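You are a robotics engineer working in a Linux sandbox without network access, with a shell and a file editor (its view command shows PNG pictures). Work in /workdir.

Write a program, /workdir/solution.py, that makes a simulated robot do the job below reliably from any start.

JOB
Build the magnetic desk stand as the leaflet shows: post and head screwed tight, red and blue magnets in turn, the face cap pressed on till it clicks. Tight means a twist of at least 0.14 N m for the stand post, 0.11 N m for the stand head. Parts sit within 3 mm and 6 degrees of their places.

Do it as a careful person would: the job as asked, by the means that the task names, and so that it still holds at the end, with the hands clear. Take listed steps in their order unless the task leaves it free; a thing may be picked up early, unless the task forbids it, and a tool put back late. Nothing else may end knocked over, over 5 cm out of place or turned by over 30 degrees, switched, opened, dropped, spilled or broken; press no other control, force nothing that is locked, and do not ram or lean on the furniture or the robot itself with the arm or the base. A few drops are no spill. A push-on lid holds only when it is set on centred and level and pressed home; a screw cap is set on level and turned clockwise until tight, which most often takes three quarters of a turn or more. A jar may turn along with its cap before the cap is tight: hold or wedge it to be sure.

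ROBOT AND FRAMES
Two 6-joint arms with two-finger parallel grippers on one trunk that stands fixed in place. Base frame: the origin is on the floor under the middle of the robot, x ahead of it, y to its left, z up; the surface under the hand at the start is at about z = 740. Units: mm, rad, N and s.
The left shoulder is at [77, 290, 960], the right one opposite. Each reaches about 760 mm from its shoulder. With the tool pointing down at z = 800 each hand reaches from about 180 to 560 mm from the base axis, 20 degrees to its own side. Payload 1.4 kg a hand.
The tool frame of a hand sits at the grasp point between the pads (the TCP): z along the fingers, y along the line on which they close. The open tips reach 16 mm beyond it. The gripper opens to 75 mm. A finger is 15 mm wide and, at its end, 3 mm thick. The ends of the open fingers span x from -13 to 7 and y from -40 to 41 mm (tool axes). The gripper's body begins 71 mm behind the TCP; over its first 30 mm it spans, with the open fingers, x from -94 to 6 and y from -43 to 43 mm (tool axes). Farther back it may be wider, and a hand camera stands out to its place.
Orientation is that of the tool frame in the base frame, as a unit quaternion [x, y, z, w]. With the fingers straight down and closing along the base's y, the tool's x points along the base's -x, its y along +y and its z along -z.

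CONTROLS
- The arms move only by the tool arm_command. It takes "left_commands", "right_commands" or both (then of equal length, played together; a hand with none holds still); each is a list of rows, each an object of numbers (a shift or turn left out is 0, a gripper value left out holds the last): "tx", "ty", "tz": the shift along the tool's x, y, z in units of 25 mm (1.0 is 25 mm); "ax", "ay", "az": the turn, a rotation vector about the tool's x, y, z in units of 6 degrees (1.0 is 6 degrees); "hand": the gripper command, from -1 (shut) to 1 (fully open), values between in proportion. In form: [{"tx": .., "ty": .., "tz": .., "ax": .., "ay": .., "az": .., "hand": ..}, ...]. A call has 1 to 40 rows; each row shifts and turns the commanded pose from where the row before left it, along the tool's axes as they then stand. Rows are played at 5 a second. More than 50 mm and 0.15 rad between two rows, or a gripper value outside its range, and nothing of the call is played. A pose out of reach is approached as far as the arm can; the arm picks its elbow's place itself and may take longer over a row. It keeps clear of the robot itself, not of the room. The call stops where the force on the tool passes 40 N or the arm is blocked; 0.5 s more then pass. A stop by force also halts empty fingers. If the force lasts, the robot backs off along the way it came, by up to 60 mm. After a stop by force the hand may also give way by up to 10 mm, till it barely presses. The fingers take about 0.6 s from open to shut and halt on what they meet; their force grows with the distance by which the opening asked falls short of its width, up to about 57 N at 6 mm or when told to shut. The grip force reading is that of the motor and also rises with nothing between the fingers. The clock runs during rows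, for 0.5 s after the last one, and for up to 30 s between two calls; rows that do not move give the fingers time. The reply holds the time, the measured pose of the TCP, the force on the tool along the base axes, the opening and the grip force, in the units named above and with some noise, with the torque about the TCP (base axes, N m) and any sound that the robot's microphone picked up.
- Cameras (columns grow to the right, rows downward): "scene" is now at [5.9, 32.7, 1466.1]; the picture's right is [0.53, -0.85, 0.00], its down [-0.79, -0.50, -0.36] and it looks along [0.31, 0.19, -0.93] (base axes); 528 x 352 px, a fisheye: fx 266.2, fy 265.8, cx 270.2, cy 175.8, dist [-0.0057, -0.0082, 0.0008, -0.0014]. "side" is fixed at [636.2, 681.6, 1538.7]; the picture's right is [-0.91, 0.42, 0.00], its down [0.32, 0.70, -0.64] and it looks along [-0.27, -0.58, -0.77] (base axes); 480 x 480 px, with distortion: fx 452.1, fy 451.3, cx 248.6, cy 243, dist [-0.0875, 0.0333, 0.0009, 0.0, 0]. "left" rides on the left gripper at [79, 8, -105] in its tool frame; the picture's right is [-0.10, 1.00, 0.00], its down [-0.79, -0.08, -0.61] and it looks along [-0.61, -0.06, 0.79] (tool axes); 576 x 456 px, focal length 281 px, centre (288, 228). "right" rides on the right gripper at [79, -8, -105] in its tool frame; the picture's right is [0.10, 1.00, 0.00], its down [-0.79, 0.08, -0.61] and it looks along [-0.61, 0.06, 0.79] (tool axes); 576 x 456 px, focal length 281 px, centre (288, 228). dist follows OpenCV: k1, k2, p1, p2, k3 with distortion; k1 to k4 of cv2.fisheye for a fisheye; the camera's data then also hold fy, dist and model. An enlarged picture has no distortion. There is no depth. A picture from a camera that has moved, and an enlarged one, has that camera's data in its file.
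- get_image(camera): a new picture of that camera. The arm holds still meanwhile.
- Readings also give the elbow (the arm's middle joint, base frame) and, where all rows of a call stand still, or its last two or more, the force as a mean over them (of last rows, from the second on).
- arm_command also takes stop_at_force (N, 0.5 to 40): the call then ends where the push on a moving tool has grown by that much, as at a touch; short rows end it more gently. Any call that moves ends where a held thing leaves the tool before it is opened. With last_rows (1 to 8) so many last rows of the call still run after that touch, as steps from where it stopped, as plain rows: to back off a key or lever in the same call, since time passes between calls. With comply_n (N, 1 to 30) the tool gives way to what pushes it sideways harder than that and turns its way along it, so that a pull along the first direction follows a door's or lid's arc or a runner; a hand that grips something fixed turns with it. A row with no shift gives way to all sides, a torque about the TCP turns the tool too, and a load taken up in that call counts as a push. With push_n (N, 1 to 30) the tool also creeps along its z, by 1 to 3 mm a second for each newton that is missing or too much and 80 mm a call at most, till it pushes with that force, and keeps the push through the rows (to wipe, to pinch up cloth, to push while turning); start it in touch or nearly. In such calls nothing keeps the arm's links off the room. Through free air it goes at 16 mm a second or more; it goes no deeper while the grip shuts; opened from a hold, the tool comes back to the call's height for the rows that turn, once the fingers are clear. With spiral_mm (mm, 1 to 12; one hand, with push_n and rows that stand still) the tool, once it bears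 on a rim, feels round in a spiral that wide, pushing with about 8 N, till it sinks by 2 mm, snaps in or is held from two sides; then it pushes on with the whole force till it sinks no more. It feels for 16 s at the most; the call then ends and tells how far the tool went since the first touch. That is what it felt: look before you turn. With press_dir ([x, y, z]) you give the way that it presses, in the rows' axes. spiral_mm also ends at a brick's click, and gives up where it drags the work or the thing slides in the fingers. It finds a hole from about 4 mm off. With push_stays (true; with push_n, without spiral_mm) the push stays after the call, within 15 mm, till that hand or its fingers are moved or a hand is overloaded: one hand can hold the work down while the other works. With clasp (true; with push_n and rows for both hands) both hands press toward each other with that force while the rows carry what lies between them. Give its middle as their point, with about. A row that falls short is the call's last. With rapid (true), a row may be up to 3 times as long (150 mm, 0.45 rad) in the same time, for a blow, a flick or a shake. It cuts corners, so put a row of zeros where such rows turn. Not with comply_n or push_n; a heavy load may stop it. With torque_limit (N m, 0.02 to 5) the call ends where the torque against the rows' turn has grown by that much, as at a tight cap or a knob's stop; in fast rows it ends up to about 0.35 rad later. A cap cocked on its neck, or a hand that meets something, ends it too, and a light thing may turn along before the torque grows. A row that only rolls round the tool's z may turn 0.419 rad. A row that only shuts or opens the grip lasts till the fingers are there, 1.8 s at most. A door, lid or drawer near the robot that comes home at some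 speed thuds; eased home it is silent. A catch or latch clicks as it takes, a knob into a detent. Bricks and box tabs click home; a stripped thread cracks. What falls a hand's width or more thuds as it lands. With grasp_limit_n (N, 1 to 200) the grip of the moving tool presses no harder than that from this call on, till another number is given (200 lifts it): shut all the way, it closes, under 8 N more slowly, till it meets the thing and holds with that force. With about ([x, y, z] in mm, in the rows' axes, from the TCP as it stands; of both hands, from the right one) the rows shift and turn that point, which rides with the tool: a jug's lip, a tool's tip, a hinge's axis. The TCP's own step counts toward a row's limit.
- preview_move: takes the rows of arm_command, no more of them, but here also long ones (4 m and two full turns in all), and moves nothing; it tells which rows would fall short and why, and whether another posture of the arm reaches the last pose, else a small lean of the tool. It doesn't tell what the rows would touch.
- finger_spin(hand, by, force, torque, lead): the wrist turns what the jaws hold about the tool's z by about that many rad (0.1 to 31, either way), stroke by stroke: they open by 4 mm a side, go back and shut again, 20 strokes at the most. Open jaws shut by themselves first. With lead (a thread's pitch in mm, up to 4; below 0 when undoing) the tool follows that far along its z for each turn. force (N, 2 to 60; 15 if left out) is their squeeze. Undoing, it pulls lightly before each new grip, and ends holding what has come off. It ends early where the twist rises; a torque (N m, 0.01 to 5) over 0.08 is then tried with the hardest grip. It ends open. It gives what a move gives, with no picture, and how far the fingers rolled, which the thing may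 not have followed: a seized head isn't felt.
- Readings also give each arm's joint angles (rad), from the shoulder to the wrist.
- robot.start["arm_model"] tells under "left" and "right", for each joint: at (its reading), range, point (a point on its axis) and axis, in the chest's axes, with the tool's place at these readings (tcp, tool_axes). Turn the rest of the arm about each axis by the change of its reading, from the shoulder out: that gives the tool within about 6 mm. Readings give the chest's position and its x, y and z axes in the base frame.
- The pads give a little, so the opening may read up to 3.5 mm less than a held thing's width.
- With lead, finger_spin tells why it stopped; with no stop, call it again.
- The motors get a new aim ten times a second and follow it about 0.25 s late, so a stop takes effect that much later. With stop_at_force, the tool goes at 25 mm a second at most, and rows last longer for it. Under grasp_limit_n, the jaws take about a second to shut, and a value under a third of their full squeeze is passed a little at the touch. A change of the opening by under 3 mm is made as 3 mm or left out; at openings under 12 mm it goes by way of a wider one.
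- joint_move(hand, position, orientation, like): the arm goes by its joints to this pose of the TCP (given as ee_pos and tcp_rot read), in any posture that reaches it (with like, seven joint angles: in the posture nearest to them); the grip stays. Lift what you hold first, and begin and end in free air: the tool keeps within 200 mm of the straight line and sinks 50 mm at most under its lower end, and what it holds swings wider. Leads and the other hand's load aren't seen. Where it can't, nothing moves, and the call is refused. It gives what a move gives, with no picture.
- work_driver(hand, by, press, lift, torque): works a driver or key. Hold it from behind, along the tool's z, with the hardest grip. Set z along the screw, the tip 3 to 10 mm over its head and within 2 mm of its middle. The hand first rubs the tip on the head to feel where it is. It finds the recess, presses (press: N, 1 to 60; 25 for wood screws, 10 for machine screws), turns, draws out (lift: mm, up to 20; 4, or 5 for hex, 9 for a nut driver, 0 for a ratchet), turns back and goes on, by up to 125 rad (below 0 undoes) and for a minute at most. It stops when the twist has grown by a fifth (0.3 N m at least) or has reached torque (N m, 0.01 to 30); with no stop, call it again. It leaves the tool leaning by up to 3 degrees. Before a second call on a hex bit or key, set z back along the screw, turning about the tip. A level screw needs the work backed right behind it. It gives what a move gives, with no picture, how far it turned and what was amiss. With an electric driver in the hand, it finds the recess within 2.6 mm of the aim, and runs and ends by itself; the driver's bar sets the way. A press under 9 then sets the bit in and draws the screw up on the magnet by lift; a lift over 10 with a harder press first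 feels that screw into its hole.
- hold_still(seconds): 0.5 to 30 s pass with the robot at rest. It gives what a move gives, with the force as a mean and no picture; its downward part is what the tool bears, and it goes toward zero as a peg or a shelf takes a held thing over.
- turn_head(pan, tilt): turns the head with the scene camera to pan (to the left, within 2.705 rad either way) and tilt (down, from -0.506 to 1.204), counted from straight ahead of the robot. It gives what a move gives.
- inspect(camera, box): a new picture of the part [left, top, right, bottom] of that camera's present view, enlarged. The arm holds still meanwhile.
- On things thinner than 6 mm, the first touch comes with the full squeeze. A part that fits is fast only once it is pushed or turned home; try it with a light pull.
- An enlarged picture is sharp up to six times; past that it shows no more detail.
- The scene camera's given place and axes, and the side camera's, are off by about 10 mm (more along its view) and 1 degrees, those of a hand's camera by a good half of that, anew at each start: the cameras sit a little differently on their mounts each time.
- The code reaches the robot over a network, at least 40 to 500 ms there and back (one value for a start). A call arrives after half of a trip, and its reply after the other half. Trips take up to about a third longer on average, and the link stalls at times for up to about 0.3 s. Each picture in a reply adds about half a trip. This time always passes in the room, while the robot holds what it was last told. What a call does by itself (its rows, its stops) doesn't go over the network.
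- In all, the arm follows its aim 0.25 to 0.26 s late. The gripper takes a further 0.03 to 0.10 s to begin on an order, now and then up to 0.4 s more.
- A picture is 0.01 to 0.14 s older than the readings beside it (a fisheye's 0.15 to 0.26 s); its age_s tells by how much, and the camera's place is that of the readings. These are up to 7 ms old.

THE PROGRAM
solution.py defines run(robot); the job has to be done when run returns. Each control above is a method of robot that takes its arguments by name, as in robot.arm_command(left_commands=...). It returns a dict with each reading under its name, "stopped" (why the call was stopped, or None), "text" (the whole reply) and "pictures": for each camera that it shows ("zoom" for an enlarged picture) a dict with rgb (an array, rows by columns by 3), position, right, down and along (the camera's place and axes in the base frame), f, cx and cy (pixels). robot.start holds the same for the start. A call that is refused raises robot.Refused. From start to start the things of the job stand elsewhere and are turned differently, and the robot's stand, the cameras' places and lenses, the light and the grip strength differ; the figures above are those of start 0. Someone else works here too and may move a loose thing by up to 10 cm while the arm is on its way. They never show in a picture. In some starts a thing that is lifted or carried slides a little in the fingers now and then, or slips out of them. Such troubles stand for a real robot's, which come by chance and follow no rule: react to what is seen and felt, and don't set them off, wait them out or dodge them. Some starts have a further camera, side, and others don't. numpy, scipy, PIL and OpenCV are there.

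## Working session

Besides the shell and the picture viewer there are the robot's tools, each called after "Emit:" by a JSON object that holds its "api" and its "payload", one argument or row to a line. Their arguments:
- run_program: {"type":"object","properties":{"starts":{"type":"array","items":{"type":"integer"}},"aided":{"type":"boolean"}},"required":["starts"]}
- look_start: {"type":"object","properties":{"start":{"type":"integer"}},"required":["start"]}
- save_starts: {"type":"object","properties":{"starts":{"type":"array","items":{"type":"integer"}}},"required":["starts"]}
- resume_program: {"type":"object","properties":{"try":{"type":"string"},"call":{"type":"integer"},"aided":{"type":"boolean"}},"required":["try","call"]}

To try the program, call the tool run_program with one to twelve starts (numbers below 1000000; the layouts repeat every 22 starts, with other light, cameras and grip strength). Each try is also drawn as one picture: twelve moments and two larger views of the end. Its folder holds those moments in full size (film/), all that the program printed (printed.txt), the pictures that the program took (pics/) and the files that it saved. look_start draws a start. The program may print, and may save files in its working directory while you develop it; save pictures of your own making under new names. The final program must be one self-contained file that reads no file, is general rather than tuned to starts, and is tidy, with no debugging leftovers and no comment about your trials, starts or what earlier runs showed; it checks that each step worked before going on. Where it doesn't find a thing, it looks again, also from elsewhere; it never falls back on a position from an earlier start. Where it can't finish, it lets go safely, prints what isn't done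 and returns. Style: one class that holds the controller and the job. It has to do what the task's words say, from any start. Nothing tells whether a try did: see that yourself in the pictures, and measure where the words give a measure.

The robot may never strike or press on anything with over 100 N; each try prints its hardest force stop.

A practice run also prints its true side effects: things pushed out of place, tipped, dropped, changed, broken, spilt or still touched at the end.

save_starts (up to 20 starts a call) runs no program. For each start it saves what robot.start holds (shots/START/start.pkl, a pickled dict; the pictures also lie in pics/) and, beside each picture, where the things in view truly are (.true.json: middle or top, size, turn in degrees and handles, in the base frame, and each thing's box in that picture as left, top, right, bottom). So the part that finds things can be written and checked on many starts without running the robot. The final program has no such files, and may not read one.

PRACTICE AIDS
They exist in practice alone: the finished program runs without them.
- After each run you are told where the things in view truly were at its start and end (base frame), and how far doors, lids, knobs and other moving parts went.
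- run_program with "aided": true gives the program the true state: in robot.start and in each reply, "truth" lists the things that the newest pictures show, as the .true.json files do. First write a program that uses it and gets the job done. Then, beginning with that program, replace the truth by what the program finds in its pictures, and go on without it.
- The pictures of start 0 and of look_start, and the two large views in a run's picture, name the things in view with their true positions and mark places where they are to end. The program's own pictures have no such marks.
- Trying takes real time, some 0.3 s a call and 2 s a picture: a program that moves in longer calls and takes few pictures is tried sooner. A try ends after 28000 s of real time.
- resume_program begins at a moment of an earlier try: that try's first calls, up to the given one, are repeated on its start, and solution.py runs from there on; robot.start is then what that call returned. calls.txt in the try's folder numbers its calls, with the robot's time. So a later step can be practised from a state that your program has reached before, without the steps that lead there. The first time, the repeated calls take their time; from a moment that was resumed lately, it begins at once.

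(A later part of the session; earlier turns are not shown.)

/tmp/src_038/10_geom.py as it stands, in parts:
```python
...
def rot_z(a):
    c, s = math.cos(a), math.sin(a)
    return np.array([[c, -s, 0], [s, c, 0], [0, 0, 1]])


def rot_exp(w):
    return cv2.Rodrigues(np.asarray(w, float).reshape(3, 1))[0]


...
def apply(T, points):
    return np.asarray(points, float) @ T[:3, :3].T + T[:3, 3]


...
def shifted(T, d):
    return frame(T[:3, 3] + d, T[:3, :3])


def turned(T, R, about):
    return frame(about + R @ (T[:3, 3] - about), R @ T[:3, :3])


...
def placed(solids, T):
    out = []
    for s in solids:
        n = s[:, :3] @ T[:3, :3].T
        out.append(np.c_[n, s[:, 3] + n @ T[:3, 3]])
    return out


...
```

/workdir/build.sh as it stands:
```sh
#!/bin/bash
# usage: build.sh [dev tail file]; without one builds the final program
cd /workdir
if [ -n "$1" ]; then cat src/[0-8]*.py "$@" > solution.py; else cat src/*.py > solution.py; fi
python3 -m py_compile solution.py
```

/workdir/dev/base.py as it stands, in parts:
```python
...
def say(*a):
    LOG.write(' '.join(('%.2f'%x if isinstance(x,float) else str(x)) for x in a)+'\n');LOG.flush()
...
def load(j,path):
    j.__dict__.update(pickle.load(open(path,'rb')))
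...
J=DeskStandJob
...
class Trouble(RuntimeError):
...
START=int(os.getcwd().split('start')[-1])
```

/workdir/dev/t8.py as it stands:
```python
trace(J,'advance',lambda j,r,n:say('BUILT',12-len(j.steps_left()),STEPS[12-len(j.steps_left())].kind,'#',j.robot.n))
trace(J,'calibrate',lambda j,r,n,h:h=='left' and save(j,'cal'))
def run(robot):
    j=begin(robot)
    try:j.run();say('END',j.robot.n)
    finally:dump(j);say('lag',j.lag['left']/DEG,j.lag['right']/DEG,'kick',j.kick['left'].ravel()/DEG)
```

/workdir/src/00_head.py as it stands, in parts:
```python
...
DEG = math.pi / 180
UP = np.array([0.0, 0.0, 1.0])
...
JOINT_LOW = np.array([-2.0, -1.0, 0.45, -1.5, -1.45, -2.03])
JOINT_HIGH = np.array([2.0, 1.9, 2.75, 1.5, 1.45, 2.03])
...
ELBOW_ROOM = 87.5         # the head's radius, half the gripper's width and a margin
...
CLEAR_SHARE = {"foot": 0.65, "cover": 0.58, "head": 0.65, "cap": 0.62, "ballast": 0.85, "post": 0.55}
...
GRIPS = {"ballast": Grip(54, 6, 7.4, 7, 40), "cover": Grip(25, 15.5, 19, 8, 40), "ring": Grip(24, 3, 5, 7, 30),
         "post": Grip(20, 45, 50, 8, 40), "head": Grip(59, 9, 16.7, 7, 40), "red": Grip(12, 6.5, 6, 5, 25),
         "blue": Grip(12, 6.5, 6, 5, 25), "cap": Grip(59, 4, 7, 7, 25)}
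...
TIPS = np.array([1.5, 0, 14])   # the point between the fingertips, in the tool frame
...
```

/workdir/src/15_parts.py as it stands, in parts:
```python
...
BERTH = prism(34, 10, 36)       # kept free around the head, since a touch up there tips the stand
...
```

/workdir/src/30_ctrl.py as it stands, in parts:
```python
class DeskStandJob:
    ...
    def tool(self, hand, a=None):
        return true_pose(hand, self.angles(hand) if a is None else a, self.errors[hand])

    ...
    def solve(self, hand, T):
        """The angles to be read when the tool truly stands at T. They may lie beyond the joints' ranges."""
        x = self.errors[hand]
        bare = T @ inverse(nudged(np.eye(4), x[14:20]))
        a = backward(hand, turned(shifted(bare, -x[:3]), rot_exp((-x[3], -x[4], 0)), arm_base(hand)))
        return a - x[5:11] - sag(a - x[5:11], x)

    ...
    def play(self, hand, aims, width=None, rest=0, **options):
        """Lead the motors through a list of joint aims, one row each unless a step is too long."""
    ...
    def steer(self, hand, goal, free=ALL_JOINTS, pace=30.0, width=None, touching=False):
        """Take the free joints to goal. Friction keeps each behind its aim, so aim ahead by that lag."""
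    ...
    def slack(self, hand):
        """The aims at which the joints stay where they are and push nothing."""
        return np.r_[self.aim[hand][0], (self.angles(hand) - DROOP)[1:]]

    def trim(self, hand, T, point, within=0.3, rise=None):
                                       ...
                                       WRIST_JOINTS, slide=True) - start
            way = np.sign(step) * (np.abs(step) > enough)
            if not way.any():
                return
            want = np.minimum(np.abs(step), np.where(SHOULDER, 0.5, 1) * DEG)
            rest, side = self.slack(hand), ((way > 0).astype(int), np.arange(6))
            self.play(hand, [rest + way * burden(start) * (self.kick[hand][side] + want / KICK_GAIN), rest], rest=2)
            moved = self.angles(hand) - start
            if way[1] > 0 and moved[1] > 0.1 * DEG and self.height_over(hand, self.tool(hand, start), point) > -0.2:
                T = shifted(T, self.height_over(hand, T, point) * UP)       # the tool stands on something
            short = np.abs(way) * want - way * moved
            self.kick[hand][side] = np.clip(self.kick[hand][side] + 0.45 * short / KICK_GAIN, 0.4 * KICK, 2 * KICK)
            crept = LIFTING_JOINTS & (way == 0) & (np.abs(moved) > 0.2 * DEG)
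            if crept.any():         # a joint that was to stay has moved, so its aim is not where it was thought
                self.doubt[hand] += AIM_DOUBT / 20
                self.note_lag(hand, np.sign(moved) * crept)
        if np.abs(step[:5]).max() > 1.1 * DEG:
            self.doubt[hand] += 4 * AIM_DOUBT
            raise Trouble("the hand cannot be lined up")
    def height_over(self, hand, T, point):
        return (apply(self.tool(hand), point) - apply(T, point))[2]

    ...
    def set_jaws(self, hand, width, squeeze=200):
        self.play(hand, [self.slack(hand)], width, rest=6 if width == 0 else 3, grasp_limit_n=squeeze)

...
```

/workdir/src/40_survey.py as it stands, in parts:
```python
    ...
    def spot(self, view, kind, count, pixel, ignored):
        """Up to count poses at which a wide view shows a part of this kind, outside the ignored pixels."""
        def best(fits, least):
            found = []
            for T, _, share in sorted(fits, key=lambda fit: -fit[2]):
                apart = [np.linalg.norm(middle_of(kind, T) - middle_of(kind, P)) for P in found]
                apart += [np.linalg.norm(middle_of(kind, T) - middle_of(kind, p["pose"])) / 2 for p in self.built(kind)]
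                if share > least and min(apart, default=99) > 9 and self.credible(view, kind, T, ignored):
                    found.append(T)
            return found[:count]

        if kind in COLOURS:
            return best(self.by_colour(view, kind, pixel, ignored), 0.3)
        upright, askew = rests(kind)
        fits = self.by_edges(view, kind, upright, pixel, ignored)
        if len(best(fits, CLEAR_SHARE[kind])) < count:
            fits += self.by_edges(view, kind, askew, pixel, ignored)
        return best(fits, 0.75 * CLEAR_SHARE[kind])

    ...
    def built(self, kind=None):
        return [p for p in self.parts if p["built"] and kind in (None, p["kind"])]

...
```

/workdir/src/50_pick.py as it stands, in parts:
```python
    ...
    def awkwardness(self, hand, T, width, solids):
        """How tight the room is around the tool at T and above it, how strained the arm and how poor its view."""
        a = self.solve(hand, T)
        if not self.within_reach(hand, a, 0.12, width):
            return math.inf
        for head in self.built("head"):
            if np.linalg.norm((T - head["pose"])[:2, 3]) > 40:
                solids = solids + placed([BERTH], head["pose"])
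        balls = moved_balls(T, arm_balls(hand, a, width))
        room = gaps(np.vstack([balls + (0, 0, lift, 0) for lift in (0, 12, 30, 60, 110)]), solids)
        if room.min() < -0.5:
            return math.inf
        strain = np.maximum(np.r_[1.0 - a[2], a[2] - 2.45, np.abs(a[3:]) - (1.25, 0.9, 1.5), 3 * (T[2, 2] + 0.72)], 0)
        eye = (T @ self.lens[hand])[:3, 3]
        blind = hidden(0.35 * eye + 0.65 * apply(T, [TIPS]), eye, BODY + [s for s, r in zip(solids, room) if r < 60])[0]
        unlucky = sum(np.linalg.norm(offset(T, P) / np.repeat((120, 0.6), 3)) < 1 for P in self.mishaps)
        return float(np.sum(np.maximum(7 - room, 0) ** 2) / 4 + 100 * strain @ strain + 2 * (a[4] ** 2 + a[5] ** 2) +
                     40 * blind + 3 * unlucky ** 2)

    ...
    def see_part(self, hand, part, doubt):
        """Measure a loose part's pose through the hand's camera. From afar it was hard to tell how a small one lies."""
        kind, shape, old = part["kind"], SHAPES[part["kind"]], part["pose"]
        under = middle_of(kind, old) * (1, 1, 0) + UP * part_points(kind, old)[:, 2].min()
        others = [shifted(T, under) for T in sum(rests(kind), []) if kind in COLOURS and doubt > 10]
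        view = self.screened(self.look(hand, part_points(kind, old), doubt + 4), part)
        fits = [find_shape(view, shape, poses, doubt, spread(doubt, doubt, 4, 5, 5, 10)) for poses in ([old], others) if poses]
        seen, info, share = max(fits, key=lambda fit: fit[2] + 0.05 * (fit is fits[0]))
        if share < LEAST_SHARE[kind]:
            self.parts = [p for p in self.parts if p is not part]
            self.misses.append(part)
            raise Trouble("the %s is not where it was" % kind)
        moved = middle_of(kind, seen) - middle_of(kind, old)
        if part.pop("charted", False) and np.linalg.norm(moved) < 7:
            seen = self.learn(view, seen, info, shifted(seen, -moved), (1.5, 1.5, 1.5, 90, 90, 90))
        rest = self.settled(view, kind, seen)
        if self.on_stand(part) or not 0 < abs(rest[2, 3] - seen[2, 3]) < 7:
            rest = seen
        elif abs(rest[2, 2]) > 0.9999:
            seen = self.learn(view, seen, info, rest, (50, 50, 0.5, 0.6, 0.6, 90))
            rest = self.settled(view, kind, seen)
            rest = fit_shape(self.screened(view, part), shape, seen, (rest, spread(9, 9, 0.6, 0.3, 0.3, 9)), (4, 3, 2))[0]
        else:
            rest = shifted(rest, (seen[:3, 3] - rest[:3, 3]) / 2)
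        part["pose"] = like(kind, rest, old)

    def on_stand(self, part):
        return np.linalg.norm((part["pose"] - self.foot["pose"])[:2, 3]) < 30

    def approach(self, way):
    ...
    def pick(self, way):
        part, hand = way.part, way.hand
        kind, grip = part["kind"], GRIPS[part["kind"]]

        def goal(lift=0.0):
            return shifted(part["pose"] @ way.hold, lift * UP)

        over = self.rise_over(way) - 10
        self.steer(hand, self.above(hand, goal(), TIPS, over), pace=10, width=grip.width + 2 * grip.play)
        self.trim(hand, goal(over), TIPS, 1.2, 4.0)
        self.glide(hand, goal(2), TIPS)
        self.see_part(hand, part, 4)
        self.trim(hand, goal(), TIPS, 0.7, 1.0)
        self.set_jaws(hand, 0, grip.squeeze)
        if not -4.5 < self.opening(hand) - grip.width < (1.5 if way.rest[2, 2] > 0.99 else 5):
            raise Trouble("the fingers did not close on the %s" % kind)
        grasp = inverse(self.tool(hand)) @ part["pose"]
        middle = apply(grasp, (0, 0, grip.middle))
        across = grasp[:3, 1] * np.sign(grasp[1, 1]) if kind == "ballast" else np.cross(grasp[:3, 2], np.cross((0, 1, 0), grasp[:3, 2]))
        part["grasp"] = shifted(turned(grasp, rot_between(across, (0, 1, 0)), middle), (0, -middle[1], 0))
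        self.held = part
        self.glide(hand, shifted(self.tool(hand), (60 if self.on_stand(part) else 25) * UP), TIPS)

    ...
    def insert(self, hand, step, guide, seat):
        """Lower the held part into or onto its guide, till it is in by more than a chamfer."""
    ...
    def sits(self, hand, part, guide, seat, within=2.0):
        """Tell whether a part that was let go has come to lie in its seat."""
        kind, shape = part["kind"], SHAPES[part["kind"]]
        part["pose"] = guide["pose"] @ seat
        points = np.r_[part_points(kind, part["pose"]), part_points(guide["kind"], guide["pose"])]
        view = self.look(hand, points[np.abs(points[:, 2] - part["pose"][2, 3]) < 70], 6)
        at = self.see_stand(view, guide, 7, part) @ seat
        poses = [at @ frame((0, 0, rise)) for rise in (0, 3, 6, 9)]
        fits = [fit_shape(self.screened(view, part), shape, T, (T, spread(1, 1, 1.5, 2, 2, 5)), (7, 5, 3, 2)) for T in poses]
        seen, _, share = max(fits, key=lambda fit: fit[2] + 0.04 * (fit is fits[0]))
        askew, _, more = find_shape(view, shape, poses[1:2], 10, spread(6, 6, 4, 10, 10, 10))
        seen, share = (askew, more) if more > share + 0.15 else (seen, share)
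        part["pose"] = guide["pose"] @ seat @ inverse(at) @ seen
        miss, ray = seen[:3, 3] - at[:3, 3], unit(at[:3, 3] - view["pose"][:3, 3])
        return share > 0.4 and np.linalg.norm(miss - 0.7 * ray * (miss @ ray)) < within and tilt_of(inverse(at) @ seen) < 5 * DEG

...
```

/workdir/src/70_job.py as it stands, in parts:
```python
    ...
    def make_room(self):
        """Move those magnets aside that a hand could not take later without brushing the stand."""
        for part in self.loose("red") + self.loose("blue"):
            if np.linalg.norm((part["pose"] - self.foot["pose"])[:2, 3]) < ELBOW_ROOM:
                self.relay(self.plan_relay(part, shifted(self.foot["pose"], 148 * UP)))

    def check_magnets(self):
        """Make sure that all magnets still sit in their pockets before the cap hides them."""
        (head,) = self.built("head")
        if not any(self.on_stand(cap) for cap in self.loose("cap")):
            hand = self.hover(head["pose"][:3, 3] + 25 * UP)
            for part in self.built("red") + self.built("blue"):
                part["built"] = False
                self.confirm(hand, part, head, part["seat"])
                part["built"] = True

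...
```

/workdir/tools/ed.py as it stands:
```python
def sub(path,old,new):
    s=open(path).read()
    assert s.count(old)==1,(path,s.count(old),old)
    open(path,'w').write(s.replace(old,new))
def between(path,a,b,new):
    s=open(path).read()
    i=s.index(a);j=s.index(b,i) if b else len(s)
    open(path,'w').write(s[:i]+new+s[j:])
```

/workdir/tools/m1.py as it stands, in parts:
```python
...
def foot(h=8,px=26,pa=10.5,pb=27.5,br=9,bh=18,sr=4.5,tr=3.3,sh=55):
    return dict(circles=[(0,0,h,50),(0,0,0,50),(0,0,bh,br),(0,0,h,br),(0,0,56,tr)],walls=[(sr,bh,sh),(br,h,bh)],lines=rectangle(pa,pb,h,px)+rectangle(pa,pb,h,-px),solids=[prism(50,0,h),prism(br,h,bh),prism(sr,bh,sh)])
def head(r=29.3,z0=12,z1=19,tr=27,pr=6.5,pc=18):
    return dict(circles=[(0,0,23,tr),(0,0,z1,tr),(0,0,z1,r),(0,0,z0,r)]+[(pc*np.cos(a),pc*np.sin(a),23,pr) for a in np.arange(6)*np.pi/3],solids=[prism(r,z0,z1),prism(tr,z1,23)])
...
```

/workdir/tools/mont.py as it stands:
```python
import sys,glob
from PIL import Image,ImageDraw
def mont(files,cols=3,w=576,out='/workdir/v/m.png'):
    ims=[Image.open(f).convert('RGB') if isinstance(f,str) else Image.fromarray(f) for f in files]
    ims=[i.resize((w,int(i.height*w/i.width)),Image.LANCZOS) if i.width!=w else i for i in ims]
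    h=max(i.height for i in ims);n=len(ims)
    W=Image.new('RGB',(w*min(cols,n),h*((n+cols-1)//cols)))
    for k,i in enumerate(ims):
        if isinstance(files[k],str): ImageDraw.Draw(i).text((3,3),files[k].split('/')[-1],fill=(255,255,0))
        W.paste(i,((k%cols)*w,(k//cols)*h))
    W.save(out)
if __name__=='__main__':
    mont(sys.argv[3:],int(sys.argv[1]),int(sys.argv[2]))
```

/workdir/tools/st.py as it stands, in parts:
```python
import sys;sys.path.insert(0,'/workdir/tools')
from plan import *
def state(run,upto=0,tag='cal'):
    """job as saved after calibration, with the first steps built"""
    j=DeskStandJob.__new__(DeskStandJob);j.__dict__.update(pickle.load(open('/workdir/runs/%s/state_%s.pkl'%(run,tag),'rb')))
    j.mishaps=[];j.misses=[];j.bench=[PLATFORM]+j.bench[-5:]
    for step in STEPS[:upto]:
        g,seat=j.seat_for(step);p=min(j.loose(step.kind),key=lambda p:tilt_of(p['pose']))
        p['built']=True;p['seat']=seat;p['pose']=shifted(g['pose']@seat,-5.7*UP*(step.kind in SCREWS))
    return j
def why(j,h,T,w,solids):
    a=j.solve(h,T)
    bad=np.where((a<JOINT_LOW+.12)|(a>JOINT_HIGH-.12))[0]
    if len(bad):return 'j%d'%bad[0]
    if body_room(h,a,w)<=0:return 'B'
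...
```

View /workdir/v/m.png

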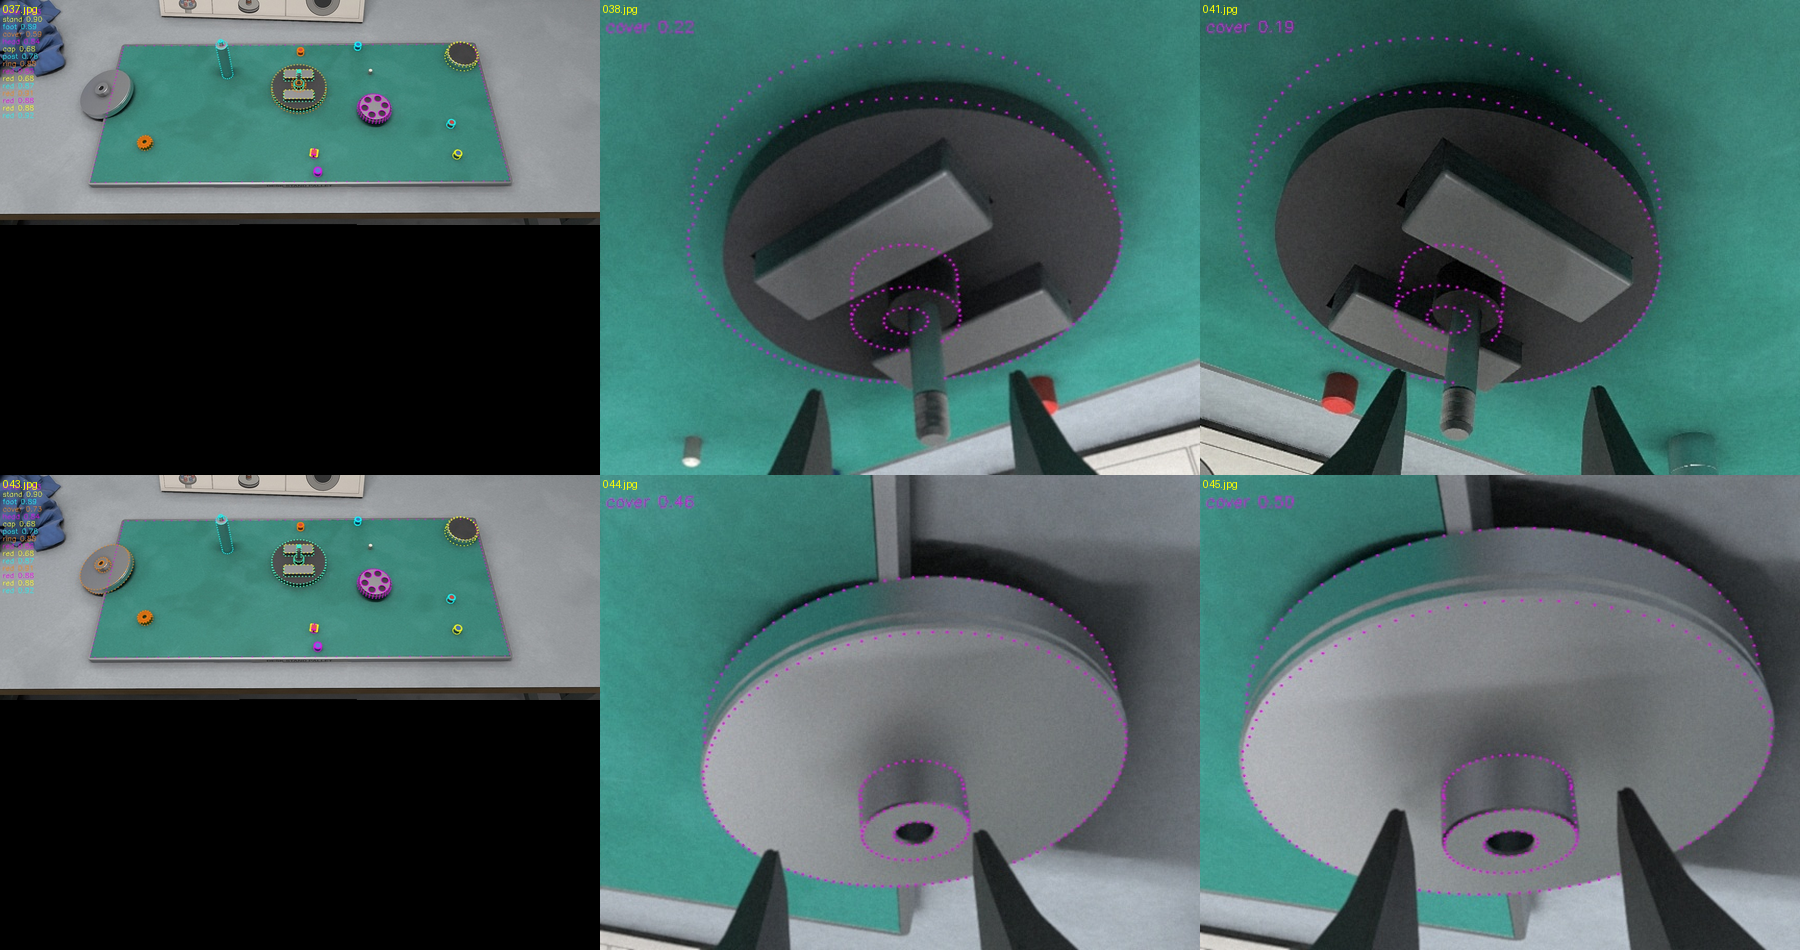

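```bash
cd /workdir && cat tools/shares.py | head -20; python3 tools/shares.py 037 039 2>&1 | tail -40; cat > /tmp/a.py <<'E'
import sys;sys.path.insert(0,'/workdir/tools')
from st import *
run,a,b=sys.argv[1],int(sys.argv[2]),int(sys.argv[3])
W=pickle.load(open('/workdir/runs/%s/wr.pkl'%run,'rb'));j=state(run)
import re
bad=[int(x) for x in re.findall(r'!call (\d+) arm_command stopped',open('/workdir/runs/%s/log.txt'%run).read())]
idx=[i+1 for i,l in enumerate(open('/workdir/runs/%s/calls.txt'%run)) if 'arm_command' in l and i+1 not in bad]
print(len(W),len(idx))
np.set_printoptions(precision=1,suppress=True,linewidth=200)
for n,w in zip(idx,W):
    if a<=n<=b: print(n,w[0],(w[1]-w[2])/DEG,w[2]/DEG,apply(j.tool(w[0],w[2]),TIPS),w[3])
E
cp /tmp/a.py tools/wr.py; python3 tools/wr.py 039_start43 652 670;  R=runs/039_start43/v; python3 tools/mont.py 3 500 $R/100.jpg $R/101.jpg $R/104.jpg
```

```text
import glob,pickle,collections,re
import numpy as np
D=collections.defaultdict(list)
for f in sorted(glob.glob('/workdir/runs/03[4-9]*/log.txt')+glob.glob('/workdir/runs/04*/log.txt')):
    for l in open(f):
        m=re.match(r'\s*(see|watch|SITS|TROUBLE)',l)
        if m:
            seg=re.search(r' v\d+ ((?:[a-z]+ \d\.\d\d ?)+)',l)
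            if seg:
                for k,v in re.findall(r'([a-z]+) (\d\.\d\d)',seg.group(1)):D[m.group(1),k].append(float(v))
for k in sorted(D):print(k,len(D[k]),np.sort(D[k])[:4],np.median(D[k]))
('SITS', 'ballast') 62 [0.78 0.79 0.8  0.8 ] 0.89
('SITS', 'cap') 24 [0.67 0.69 0.71 0.71] 0.75
('SITS', 'cover') 29 [0.46 0.47 0.5  0.51] 0.57
('SITS', 'foot') 149 [0.   0.33 0.39 0.42] 0.72
('SITS', 'head') 250 [0.62 0.66 0.69 0.69] 0.83
('SITS', 'post') 57 [0.68 0.69 0.69 0.71] 0.83
('SITS', 'red') 198 [0.55 0.57 0.58 0.59] 0.74
('SITS', 'ring') 29 [0.6  0.64 0.66 0.67] 0.72
('SITS', 'stand') 399 [0.43 0.47 0.47 0.48] 0.71
('TROUBLE', 'ballast') 10 [0.07 0.12 0.16 0.18] 0.23
('TROUBLE', 'cap') 23 [0.11 0.11 0.11 0.11] 0.68
('TROUBLE', 'cover') 24 [0.14 0.16 0.17 0.17] 0.48
('TROUBLE', 'foot') 24 [0.76 0.76 0.77 0.77] 0.78
('TROUBLE', 'head') 21 [0.08 0.13 0.64 0.78] 0.82
('TROUBLE', 'other') 11 [0.92 0.92 0.92 0.92] 0.92
('TROUBLE', 'post') 3 [0.28 0.29 0.73] 0.29
('TROUBLE', 'red') 66 [0.08 0.09 0.12 0.12] 0.735
('TROUBLE', 'ring') 6 [0.12 0.73 0.81 0.84] 0.825
('TROUBLE', 'stand') 35 [0.13 0.25 0.32 0.37] 0.77
('see', 'ballast') 143 [0.62 0.63 0.65 0.65] 0.78
('see', 'cap') 58 [0.61 0.64 0.66 0.68] 0.72
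('see', 'cover') 84 [0.41 0.41 0.41 0.42] 0.54
('see', 'head') 72 [0.73 0.74 0.75 0.75] 0.85
('see', 'post') 60 [0.24 0.38 0.4  0.42] 0.58
('see', 'red') 531 [0.27 0.27 0.28 0.31] 0.78
('see', 'ring') 70 [0.65 0.68 0.68 0.7 ] 0.78
('watch', 'ballast') 194 [0.58 0.61 0.63 0.64] 0.83
('watch', 'cap') 111 [0.63 0.65 0.65 0.66] 0.74
('watch', 'cover') 234 [0.47 0.49 0.5  0.5 ] 0.6
('watch', 'foot') 664 [0.36 0.37 0.37 0.42] 0.75
('watch', 'head') 777 [0.39 0.4  0.4  0.41] 0.83
('watch', 'post') 180 [0.49 0.51 0.55 0.55] 0.79
('watch', 'red') 579 [0.47 0.52 0.52 0.53] 0.77
('watch', 'ring') 143 [0.66 0.68 0.72 0.74] 0.85
('watch', 'stand') 1441 [0.38 0.39 0.39 0.4 ] 0.72
754 754
652 right [ 0.5 -1.2 -0.4  1.4  0.  -0.1] [ 30.8  35.1  72.6  31.8 -10.5  12.1] [543.6 -34.9 940.5] [2.6, 0.2, 0.4]
653 right [-0.6 -0.8  0.6  0.   0.8 -1. ] [ -0.8 -14.4 129.8  29.6  -2.1  -0.2] [ 367.7 -308.8  935.9] [1.1, 0.3, 0.8]
654 right [-0.4  0.7  0.1 -0.6  0.1 -0.7] [ -1.   22.7 129.4  -6.4  -2.2  -0.5] [ 452.8 -315.1  785.3] [-0.8, -0.3, 1.4]
656 right [-0.   1.   0.6 -0.9  0.5 -0.7] [ -1.7  24.6 129.6  -7.6  -1.7  -0.9] [ 450.2 -318.3  774.1] [-0.1, -0.1, 2.2]
657 right [ 0.2  1.4 -0.2 -1.3 -0.6  0.8] [ -1.4  25.9 129.6  -8.5  -2.2  -0.7] [ 449.5 -318.1  767. ] [-1.6, 0.2, 1.3]
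659 right [ 0.1 -0.4 -0.2  1.  -0.7  0. ] [ -1.4  26.  129.6  -9.5  -1.5  -0.7] [ 453.5 -315.6  768.3] [1.3, -0.6, -2.1]
660 right [ 0.2  0.6 -0.1 -1.5 -0.1  0.1] [ -1.4  25.2 129.5  -8.1  -1.4  -0.8] [ 451.2 -315.6  771.7] [-0.7, 0.3, 0.5]
661 right [ 0.2 -0.6 -0.3  0.1 -0.   0. ] [ -1.4  25.5 129.6  -8.1  -1.4  -0.8] [ 450.1 -315.3  769.6] [1.4, -0.3, -0.3]
662 right [ 0.4 -0.3 -0.2 -0.   0.3 -0. ] [ -1.6  25.5 129.6  -8.1  -1.7  -0.8] [ 449.6 -317.9  769.2] [0.0, -0.6, -0.2]
663 right [ 0.3 -0.4 -0.1  0.1 -0.7 -0. ] [ -1.5  25.7 129.5  -8.2  -1.   -0.8] [ 450.  -314.8  768.7] [-0.5, -0.5, -0.5]
664 right [ 0.2 -0.3 -0.3  0.1  0.3 -0. ] [ -1.4  25.7 129.6  -8.3  -1.3  -0.8] [ 450.1 -315.   768.6] [0.3, 1.5, 0.0]
665 right [ 0.2 -0.3 -0.2 -0.   0.4  0. ] [ -1.4  25.7 129.6  -8.3  -1.7  -0.8] [ 450.  -316.1  768.7] [0.0, 0.3, -0.5]
666 right [ 0.2 -0.2 -0.1 -0.1 -0.   0. ] [ -1.4  25.6 129.5  -8.2  -1.6  -0.8] [ 450.3 -316.5  769.2] [-0.6, 0.0, 0.8]
667 right [ 0.2 -0.3 -0.2  0.   0.   0. ] [ -1.4  25.6 129.5  -8.2  -1.6  -0.8] [ 450.3 -316.5  769.2] [-0.9, 0.1, -0.4]
668 right [ 0.2 -0.2 -0.3  0.1 -0.  -0. ] [ -1.5  25.6 129.6  -8.3  -1.6  -0.8] [ 450.2 -316.5  769.2] [-0.4, 0.2, 0.0]
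669 right [ 0.3 -1.6 -0.2  0.5  0.   0. ] [ -1.5  18.  129.6  -2.2  -1.6  -0.8] [ 448.2 -316.4  807.4] [1.0, 0.5, -1.4]
670 right [ 0.1 -0.8 -1.2  0.9  0.  -0.1] [ -1.3 -23.9 129.2  39.9  -1.7  -0.7] [ 330.4 -308.9  965. ] [-0.5, -0.4, -1.1]
```

View /workdir/v/m.png

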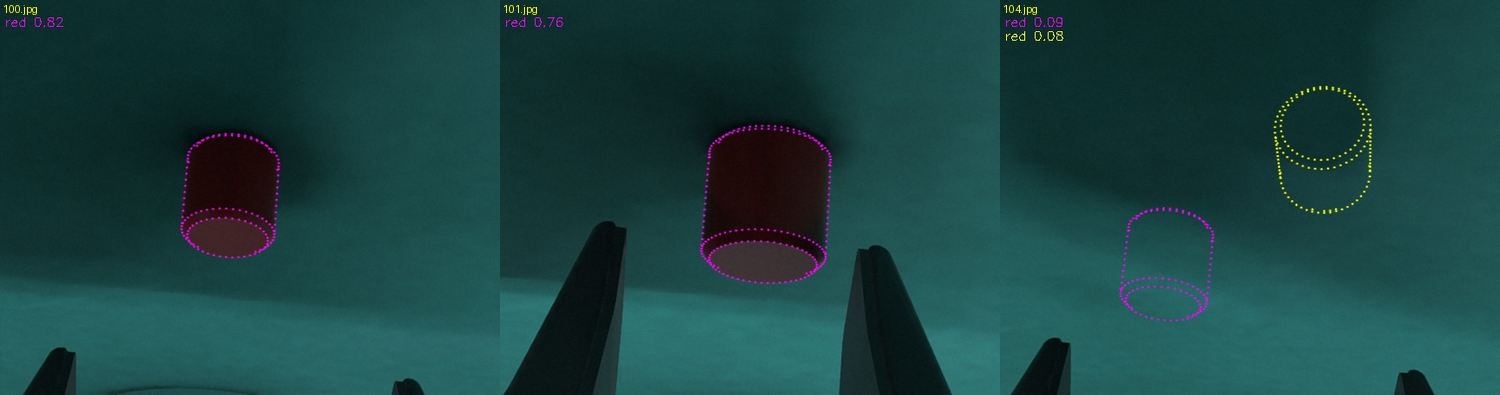

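```bash
cd /workdir && cat > /tmp/e.py <<'E'
import sys;sys.path.insert(0,'/workdir/tools')
from ed import *
C='src/30_ctrl.py';P='src/50_pick.py';S='src/40_survey.py';J='src/70_job.py';H='src/00_head.py'
between(C,'''            if way[1] > 0 and moved[1] > 0.1''','''            short = np.abs(way)''','''            if way[1] > 0 and min(moved[1], -moved[2]) > 0.15 * DEG and self.height_over(hand, T, point) < 3:
                return      # the elbow gives way, so the fingertips already stand on the mat
''')
sub(P,'''    def on_stand(self, part):
        return np.linalg.norm((part["pose"] - self.foot["pose"])[:2, 3]) < 30
''','''    def on_stand(self, pose, within=30):
        return self.foot is not None and np.linalg.norm((pose - self.foot["pose"])[:2, 3]) < within
''')
sub(P,'if self.on_stand(part) or','if self.on_stand(old) or')
sub(P,'60 if self.on_stand(part) else','60 if self.on_stand(way.pose) else')
sub(P,'''        for head in self.built("head"):
            if np.linalg.norm((T - head["pose"])[:2, 3]) > 40:
                solids = solids + placed([BERTH], head["pose"])
''','''        for head in () if self.on_stand(T, 40) else self.built("head"):
            solids = solids + placed([BERTH], head["pose"])
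''')
sub(J,'''np.linalg.norm((part["pose"] - self.foot["pose"])[:2, 3]) < ELBOW_ROOM''','''self.on_stand(part["pose"], ELBOW_ROOM)''')
sub(J,'self.on_stand(cap)','self.on_stand(cap["pose"])')
sub(S,'''        if len(best(fits, CLEAR_SHARE[kind])) < count:
''','''        if sum(not self.on_stand(T) for T in best(fits, CLEAR_SHARE[kind])) < count:
''')
sub(P,'return share > 0.4 and np.linalg','return share > 0.35 and np.linalg')
E
python3 /tmp/e.py; grep -h "the stand is not seen\|not seen" runs/03[5-9]*/log.txt | cut -c1-120; for s in 40 41; do W=200 tools/lg.sh 039_start$s . | grep -B2 -A4 "TROUBLE" | cut -c1-150; done; grep -h "stand 0.3[0-9]\|stand 0.4[0-2]" runs/03[7-9]*/log.txt | cut -c1-70
```

```text
TROUBLE the stand is not seen v94 stand 0.32
TROUBLE the stand is not seen v94 stand 0.25
PICK ballast left cost 9.49 pitch 10 lean 0 at [312. 132. 752.] calls 10 open 53.50 grasp [ 3.83 0. 22.73] # 128
 !call 129 arm_command stopped in row 6 (left hand): the held thing left the tool; the commanded pose is now the measured one ['stopped in row 6 (left
TROUBLE the arm did not get there: stopped in row 6 (left hand): the held thing left the tool; the commanded pose is now the measured one v33 ballast 
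STOCK v35 cover(455,297) head(538,-181) cap(508,-308) ballast(321,123) post(482,129) ring(335,262) red(422,-184) red(359,-270) red(335,-187) blue(538,
 see v36 ballast 0.71 [321.5 124.63 751.48] tilt 0.04
 see v37 ballast 0.76 [321.98 124.49 751.47] tilt 0.05
PICK ballast left cost 13.20 pitch 10 lean 0 at [321. 123. 752.] calls 14 open 53.50 grasp [ 3.23 -0. 22.85] # 155
 see v25 ballast 0.71 [400.58 240.66 751.45] tilt 0.03
 !call 94 arm_command stopped in row 7 (left hand): the held thing left the tool; the commanded pose is now the measured one ['stopped in row 7 (left 
TROUBLE the arm did not get there: stopped in row 7 (left hand): the held thing left the tool; the commanded pose is now the measured one v25 ballast 
STOCK v27 cover(517,413) head(473,-107) cap(527,-203) ballast(396,238) ballast(335,237) post(505,237) ring(355,367) red(572,-64) red(389,-163) red(284
 see v28 ballast 0.65 [397.91 241.87 751.53] tilt 0.04
 see v29 ballast 0.71 [397.99 239.81 751.54] tilt 0.04
 trim 12 None [ 0.06 -0.58 -0.71]
--
PICK cover left cost 4.52 pitch 10 lean 0 at [518. 414. 752.] calls 7 open 25.10 grasp [ 5.84 0. 31.45] # 186
 !call 187 arm_command stopped in row 6 (left hand): the held thing left the tool; the commanded pose is now the measured one ['stopped in row 6 (left
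TROUBLE the arm did not get there: stopped in row 6 (left hand): the held thing left the tool; the commanded pose is now the measured one v41 cover 0.
STOCK v43 cover(510,412) head(473,-107) cap(527,-203) post(505,237) ring(355,367) red(572,-64) red(389,-163) red(284,4) blue(369,-56) blue(329,-163) b
 see v44 cover 0.42 [513.47 412.01 752.21] tilt 0.12
 see v45 cover 0.43 [513.08 411.72 752.1 ] tilt 0.17
PICK cover left cost 5.55 pitch 10 lean 0 at [511. 412. 752.] calls 14 open 23.60 grasp [ 4.18 0. 31.67] # 213
```

```bash
cd /workdir && grep -H "TROUBLE.*left the tool" runs/*/log.txt | sed 's/runs.//; s/.log.txt.*stopped in/ /; s/(.*one//' ; cat > dev/t9.py <<'E'
# forced drops, to test the recovery: (rise, tilt in degrees about the closing line, yaw)
DROPS={49:{'post':(20,30,0)},56:{'post':(20,-25,0),'cap':(50,0,0)},59:{'post':(20,30,60),'head':(50,10,0)},34:{'post':(20,30,-50)},
       44:{'post':(45,0,0),'red':(60,10,0),'ring':(50,20,0)},55:{'post':(20,-25,-60),'ballast':(50,20,0)}}.get(START,{})
_travel=J.travel
def travel(j,h,goal,width=None):
    k=j.held and j.held['kind']
    if k in DROPS:
        rise,tilt,yaw=DROPS.pop(k);T=shifted(j.tool(h),rise*UP)
        T=turned(T,rot_z(yaw*DEG)@rot_exp(-T[:3,1]*tilt*DEG),T[:3,3])
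        j.steer(h,np.clip(j.solve(h,T),JOINT_LOW+.05,JOINT_HIGH-.05),pace=15)
        say('DROP',k,(j.tool(h)@j.held['grasp'])[:3,3].round(),'#',j.robot.n)
        j.set_jaws(h,min(GRIPS[k].width+20,75));j.play(h,[j.slack(h)],rest=5);j.set_jaws(h,0)
        raise Trouble('dropped')
    return _travel(j,h,goal,width)
J.travel=travel
E
./build.sh dev/base.py dev/t8.py dev/t9.py
```

```text
025_start0  row 6  v28 ballast 0.85
026_start0  row 8  v28 ballast 0.84
026_start0  row 6  v32 ballast 0.84 ballast 0.69
026_start0  row 6  v54 post 0.58
029_start10  row 14  v160 cap 0.70
030_start10  row 6  v30 ballast 0.82
034_start10  row 15  v197 cap 0.71
037_start33  row 9  v23 ballast 0.81
037_start33  row 10  v154 red 0.70
039_start40  row 6  v33 ballast 0.76
039_start41  row 7  v25 ballast 0.71
039_start41  row 6  v41 cover 0.44
039_start42  row 5  v35 cover 0.46
```

Emit:
{"api": "run_program", "payload": {
  "starts": [49,56,59,34,44,55]
}}

```text
start 49: the program ran to its end; ended at 2488 s after 1111 calls; force stops 0; side effects: none; picture: runs/040_start49/film.png
truly, at the start (base frame, mm): ballast weight middle [295.0, 185.0, 759.0], turned -87.0 degrees; ballast weight middle [360.0, 185.0, 759.0], turned -94.0 degrees; foot cover middle [457.0, 408.0, 763.0], turned -142.0 degrees; trim ring middle [315.0, 315.0, 757.0], turned -90.0 degrees; red magnet middle [241.0, -132.0, 758.0], turned 79.0 degrees; blue magnet middle [532.0, -125.0, 758.0], turned -122.0 degrees; red magnet middle [226.0, 136.0, 746.0], turned 94.0 degrees; blue magnet middle [265.0, 57.0, 758.0], turned -18.0 degrees; red magnet middle [350.0, -216.0, 758.0], turned -90.0 degrees; blue magnet middle [290.0, -216.0, 758.0], turned -90.0 degrees; stand post middle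 [465.0, 185.0, 800.0], turned -90.0 degrees; stand head middle [429.0, -102.0, 763.0], turned -43.0 degrees; face cap middle [465.0, -215.0, 760.0], turned -90.0 degrees; desk stand pallet middle [390.0, 50.0, 751.0], turned -90.0 degrees; stand foot middle [430.0, 50.0, 780.0], turned -90.0 degrees; desk stand leaflet middle [683.0, 129.0, 873.0], turned -82.0 degrees
truly, at the end (base frame, mm): ballast weight middle [407.0, 53.0, 763.0], turned -96.0 degrees; ballast weight middle [452.0, 47.0, 763.0], turned -96.0 degrees; foot cover middle [430.0, 50.0, 774.0], turned 143.0 degrees; trim ring middle [430.0, 50.0, 792.0], turned -129.0 degrees; red magnet middle [432.0, 68.0, 907.0], turned 122.0 degrees; blue magnet middle [447.0, 57.0, 907.0], turned -80.0 degrees; red magnet middle [444.0, 39.0, 907.0], turned 159.0 degrees; blue magnet middle [416.0, 61.0, 907.0], turned -27.0 degrees; red magnet middle [413.0, 44.0, 907.0], turned -60.0 degrees; blue magnet middle [428.0, 32.0, 907.0], turned -40.0 degrees; stand post middle [430.0, 50.0, 845.0], turned 149.0 degrees; stand head middle [430.0, 50.0, 894.0], turned -69.0 degrees; face cap middle [430.0, 50.0, 909.0], turned -53.0 degrees; blue t-shirt middle [557.0, 653.0, 784.0], its own corners (two of the hem, then the upper outer ends) [[463.0, 645.0, 743.0], [567.0, 671.0, 742.0], [476.0, 528.0, 752.0], [489.0, 712.0, 741.0]], the middle of its top edge [666.0, 621.0, 744.0], 12% lying open
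The desk stand is built.

start 56: the program ran to its end; ended at 2430 s after 1137 calls; force stops 0; side effects: none; picture: runs/040_start56/film.png
truly, at the start (base frame, mm): ballast weight middle [395.0, 135.0, 759.0], turned -87.0 degrees; ballast weight middle [460.0, 135.0, 759.0], turned -94.0 degrees; foot cover middle [583.0, 346.0, 764.0], turned 68.0 degrees; trim ring middle [415.0, 265.0, 757.0], turned -90.0 degrees; red magnet middle [435.0, -234.0, 758.0], turned 127.0 degrees; blue magnet middle [386.0, -229.0, 758.0], turned 179.0 degrees; red magnet middle [356.0, -179.0, 758.0], turned -164.0 degrees; blue magnet middle [330.0, 15.0, 746.0], turned -90.0 degrees; red magnet middle [450.0, -266.0, 758.0], turned -90.0 degrees; blue magnet middle [390.0, -266.0, 758.0], turned -90.0 degrees; stand post middle [565.0, 135.0, 800.0], turned -90.0 degrees; stand head middle [531.0, -188.0, 763.0], turned -167.0 degrees; face cap middle [656.0, -264.0, 756.0], turned 26.0 degrees; desk stand pallet middle [490.0, 0.0, 751.0], turned -90.0 degrees; stand foot middle [530.0, 0.0, 780.0], turned -90.0 degrees
truly, at the end (base frame, mm): ballast weight middle [554.0, -15.0, 763.0], turned -99.0 degrees; ballast weight middle [509.0, -6.0, 763.0], turned -99.0 degrees; foot cover middle [532.0, -11.0, 774.0], turned 28.0 degrees; trim ring middle [532.0, -11.0, 792.0], turned -129.0 degrees; stand post middle [532.0, -11.0, 845.0], turned -145.0 degrees; stand head middle [532.0, -11.0, 894.0], turned 167.0 degrees; face cap middle [532.0, -11.0, 909.0], turned 53.0 degrees
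The desk stand is built.

start 59: the program ran to its end; ended at 1332 s after 525 calls; force stops 0; side effects: none; picture: runs/040_start59/film.png
truly, at the start (base frame, mm): ballast weight middle [295.0, 135.0, 759.0], turned -87.0 degrees; ballast weight middle [360.0, 135.0, 759.0], turned -94.0 degrees; foot cover middle [412.0, 326.0, 764.0], turned -166.0 degrees; trim ring middle [315.0, 265.0, 757.0], turned -90.0 degrees; red magnet middle [560.0, 76.0, 746.0], turned -64.0 degrees; blue magnet middle [228.0, -200.0, 746.0], turned 85.0 degrees; red magnet middle [537.0, -35.0, 758.0], turned 176.0 degrees; blue magnet middle [314.0, -159.0, 758.0], turned -175.0 degrees; red magnet middle [350.0, -266.0, 758.0], turned -90.0 degrees; blue magnet middle [290.0, -266.0, 758.0], turned -90.0 degrees; stand post middle [465.0, 135.0, 800.0], turned -90.0 degrees; stand head middle [455.0, -176.0, 763.0], turned -23.0 degrees; face cap middle [509.0, -290.0, 760.0], turned -62.0 degrees; desk stand pallet middle [390.0, 0.0, 751.0], turned -90.0 degrees; stand foot middle [430.0, 0.0, 780.0], turned -90.0 degrees; desk stand leaflet middle [684.0, 68.0, 873.0], turned -90.0 degrees
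truly, at the end (base frame, mm): ballast weight middle [454.0, 4.0, 763.0], turned -90.0 degrees; ballast weight middle [409.0, 3.0, 763.0], turned -90.0 degrees; foot cover middle [432.0, 2.0, 774.0], turned 155.0 degrees; trim ring middle [432.0, 3.0, 792.0], turned -123.0 degrees; red magnet middle [560.0, 76.0, 746.0], turned -64.0 degrees; blue magnet middle [228.0, -200.0, 746.0], turned 85.0 degrees; red magnet middle [537.0, -35.0, 758.0], turned 176.0 degrees; blue magnet middle [314.0, -159.0, 758.0], turned -175.0 degrees; red magnet middle [350.0, -266.0, 758.0], turned -90.0 degrees; blue magnet middle [290.0, -266.0, 758.0], turned -90.0 degrees; stand post middle [363.0, -59.0, 762.0], turned -126.0 degrees; stand head middle [455.0, -176.0, 763.0], turned -23.0 degrees; face cap middle [509.0, -290.0, 760.0], turned -62.0 degrees; blue t-shirt middle [556.0, 603.0, 784.0], its own corners (two of the hem, then the upper outer ends) [[463.0, 595.0, 743.0], [567.0, 621.0, 742.0], [476.0, 478.0, 752.0], [488.0, 662.0, 741.0]], the middle of its top edge [666.0, 572.0, 744.0], 12% lying open
Stopped because the fingers did not close on the post.
Not done: post, head, red, red, red, blue, blue, blue, cap.

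start 34: the program ran to its end; ended at 1547 s after 523 calls; force stops 0; side effects: none; picture: runs/040_start34/film.png
truly, at the start (base frame, mm): ballast weight middle [395.0, 135.0, 759.0], turned -87.0 degrees; ballast weight middle [460.0, 135.0, 759.0], turned -94.0 degrees; foot cover middle [583.0, 346.0, 764.0], turned 68.0 degrees; trim ring middle [415.0, 265.0, 757.0], turned -90.0 degrees; red magnet middle [435.0, -234.0, 758.0], turned 127.0 degrees; blue magnet middle [386.0, -229.0, 758.0], turned 179.0 degrees; red magnet middle [356.0, -179.0, 758.0], turned -164.0 degrees; blue magnet middle [330.0, 15.0, 746.0], turned -90.0 degrees; red magnet middle [450.0, -266.0, 758.0], turned -90.0 degrees; blue magnet middle [390.0, -266.0, 758.0], turned -90.0 degrees; stand post middle [565.0, 135.0, 800.0], turned -90.0 degrees; stand head middle [531.0, -188.0, 763.0], turned -166.0 degrees; face cap middle [656.0, -264.0, 756.0], turned 26.0 degrees; desk stand pallet middle [490.0, 0.0, 751.0], turned -90.0 degrees; stand foot middle [530.0, 0.0, 780.0], turned -90.0 degrees
truly, at the end (base frame, mm): ballast weight middle [550.0, -1.0, 763.0], turned -91.0 degrees; ballast weight middle [504.0, 1.0, 763.0], turned -90.0 degrees; foot cover middle [527.0, 1.0, 774.0], turned 36.0 degrees; trim ring middle [528.0, 0.0, 792.0], turned -117.0 degrees; blue magnet middle [386.0, -229.0, 758.0], turned 179.0 degrees; blue magnet middle [330.0, 15.0, 746.0], turned -90.0 degrees; red magnet middle [450.0, -266.0, 758.0], turned -90.0 degrees; blue magnet middle [390.0, -266.0, 758.0], turned -90.0 degrees; stand post middle [487.0, 146.0, 762.0], turned -164.0 degrees; stand head middle [531.0, -188.0, 763.0], turned -166.0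 degrees; face cap middle [657.0, -264.0, 756.0], turned 26.0 degrees
Stopped because the post cannot be taken.
Not done: post, head, red, red, red, blue, blue, blue, cap.

start 44: the program ran to its end; ended at 2262 s after 1122 calls; force stops 0; side effects: none; picture: runs/040_start44/film.png
truly, at the start (base frame, mm): ballast weight middle [345.0, 185.0, 759.0], turned -87.0 degrees; ballast weight middle [410.0, 185.0, 759.0], turned -94.0 degrees; foot cover middle [530.0, 374.0, 764.0], turned -153.0 degrees; trim ring middle [365.0, 315.0, 757.0], turned -90.0 degrees; red magnet middle [608.0, 64.0, 746.0], turned 130.0 degrees; blue magnet middle [437.0, -108.0, 758.0], turned 151.0 degrees; red magnet middle [411.0, -69.0, 758.0], turned 22.0 degrees; blue magnet middle [298.0, -106.0, 758.0], turned -90.0 degrees; red magnet middle [400.0, -216.0, 758.0], turned -90.0 degrees; blue magnet middle [340.0, -216.0, 758.0], turned -90.0 degrees; stand post middle [515.0, 185.0, 800.0], turned -90.0 degrees; stand head middle [543.0, -94.0, 763.0], turned 141.0 degrees; face cap middle [572.0, -243.0, 760.0], turned -43.0 degrees; desk stand pallet middle [440.0, 50.0, 751.0], turned -90.0 degrees; stand foot middle [480.0, 50.0, 780.0], turned -90.0 degrees; desk stand leaflet middle [746.0, 27.0, 873.0], turned -85.0 degrees
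truly, at the end (base frame, mm): ballast weight middle [439.0, 59.0, 763.0], turned -97.0 degrees; ballast weight middle [485.0, 55.0, 763.0], turned -97.0 degrees; foot cover middle [463.0, 57.0, 774.0], turned 165.0 degrees; trim ring middle [463.0, 56.0, 792.0], turned -149.0 degrees; red magnet middle [445.0, 63.0, 907.0], turned 131.0 degrees; blue magnet middle [449.0, 45.0, 907.0], turned 159.0 degrees; red magnet middle [466.0, 39.0, 907.0], turned -15.0 degrees; blue magnet middle [460.0, 74.0, 907.0], turned -21.0 degrees; red magnet middle [476.0, 68.0, 907.0], turned -70.0 degrees; blue magnet middle [480.0, 51.0, 907.0], turned -80.0 degrees; stand post middle [463.0, 57.0, 845.0], turned -146.0 degrees; stand head middle [463.0, 57.0, 894.0], turned 131.0 degrees; face cap middle [463.0, 57.0, 909.0], turned -7.0 degrees
The desk stand is built.

start 55: the program ran to its end; ended at 2348 s after 987 calls; force stops 0; side effects: none; picture: runs/040_start55/film.png
truly, at the start (base frame, mm): ballast weight middle [295.0, 135.0, 759.0], turned -87.0 degrees; ballast weight middle [360.0, 135.0, 759.0], turned -94.0 degrees; foot cover middle [455.0, 265.0, 764.0], turned -90.0 degrees; trim ring middle [315.0, 265.0, 757.0], turned -90.0 degrees; red magnet middle [295.0, 63.0, 758.0], turned 163.0 degrees; blue magnet middle [397.0, -246.0, 758.0], turned -23.0 degrees; red magnet middle [259.0, -195.0, 758.0], turned 69.0 degrees; blue magnet middle [343.0, -133.0, 758.0], turned 144.0 degrees; red magnet middle [350.0, -266.0, 758.0], turned -90.0 degrees; blue magnet middle [290.0, -266.0, 758.0], turned -90.0 degrees; stand post middle [465.0, 135.0, 800.0], turned -90.0 degrees; stand head middle [258.0, -105.0, 763.0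], turned 119.0 degrees; face cap middle [551.0, -278.0, 757.0], turned 41.0 degrees; desk stand pallet middle [390.0, 0.0, 751.0], turned -90.0 degrees; stand foot middle [430.0, 0.0, 780.0], turned -90.0 degrees; desk stand leaflet middle [693.0, 25.0, 873.0], turned -95.0 degrees
truly, at the end (base frame, mm): ballast weight middle [465.0, 2.0, 763.0], turned -100.0 degrees; ballast weight middle [420.0, 10.0, 763.0], turned -100.0 degrees; foot cover middle [442.0, 7.0, 774.0], turned -138.0 degrees; trim ring middle [443.0, 7.0, 792.0], turned -138.0 degrees; red magnet middle [458.0, 16.0, 907.0], turned 180.0 degrees; blue magnet middle [442.0, 25.0, 907.0], turned -11.0 degrees; red magnet middle [444.0, -11.0, 907.0], turned 94.0 degrees; blue magnet middle [459.0, -1.0, 907.0], turned 173.0 degrees; red magnet middle [427.0, 15.0, 907.0], turned -50.0 degrees; blue magnet middle [428.0, -3.0, 907.0], turned -77.0 degrees; stand post middle [443.0, 7.0, 845.0], turned 67.0 degrees; stand head middle [443.0, 7.0, 894.0], turned 123.0 degrees; face cap middle [443.0, 7.0, 909.0], turned 70.0 degrees; blue t-shirt middle [557.0, 603.0, 784.0], its own corners (two of the hem, then the upper outer ends) [[463.0, 595.0, 743.0], [567.0, 621.0, 742.0], [476.0, 478.0, 752.0], [489.0, 662.0, 741.0]], the middle of its top edge [666.0, 571.0, 744.0], 12% lying open
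The desk stand is built.
```

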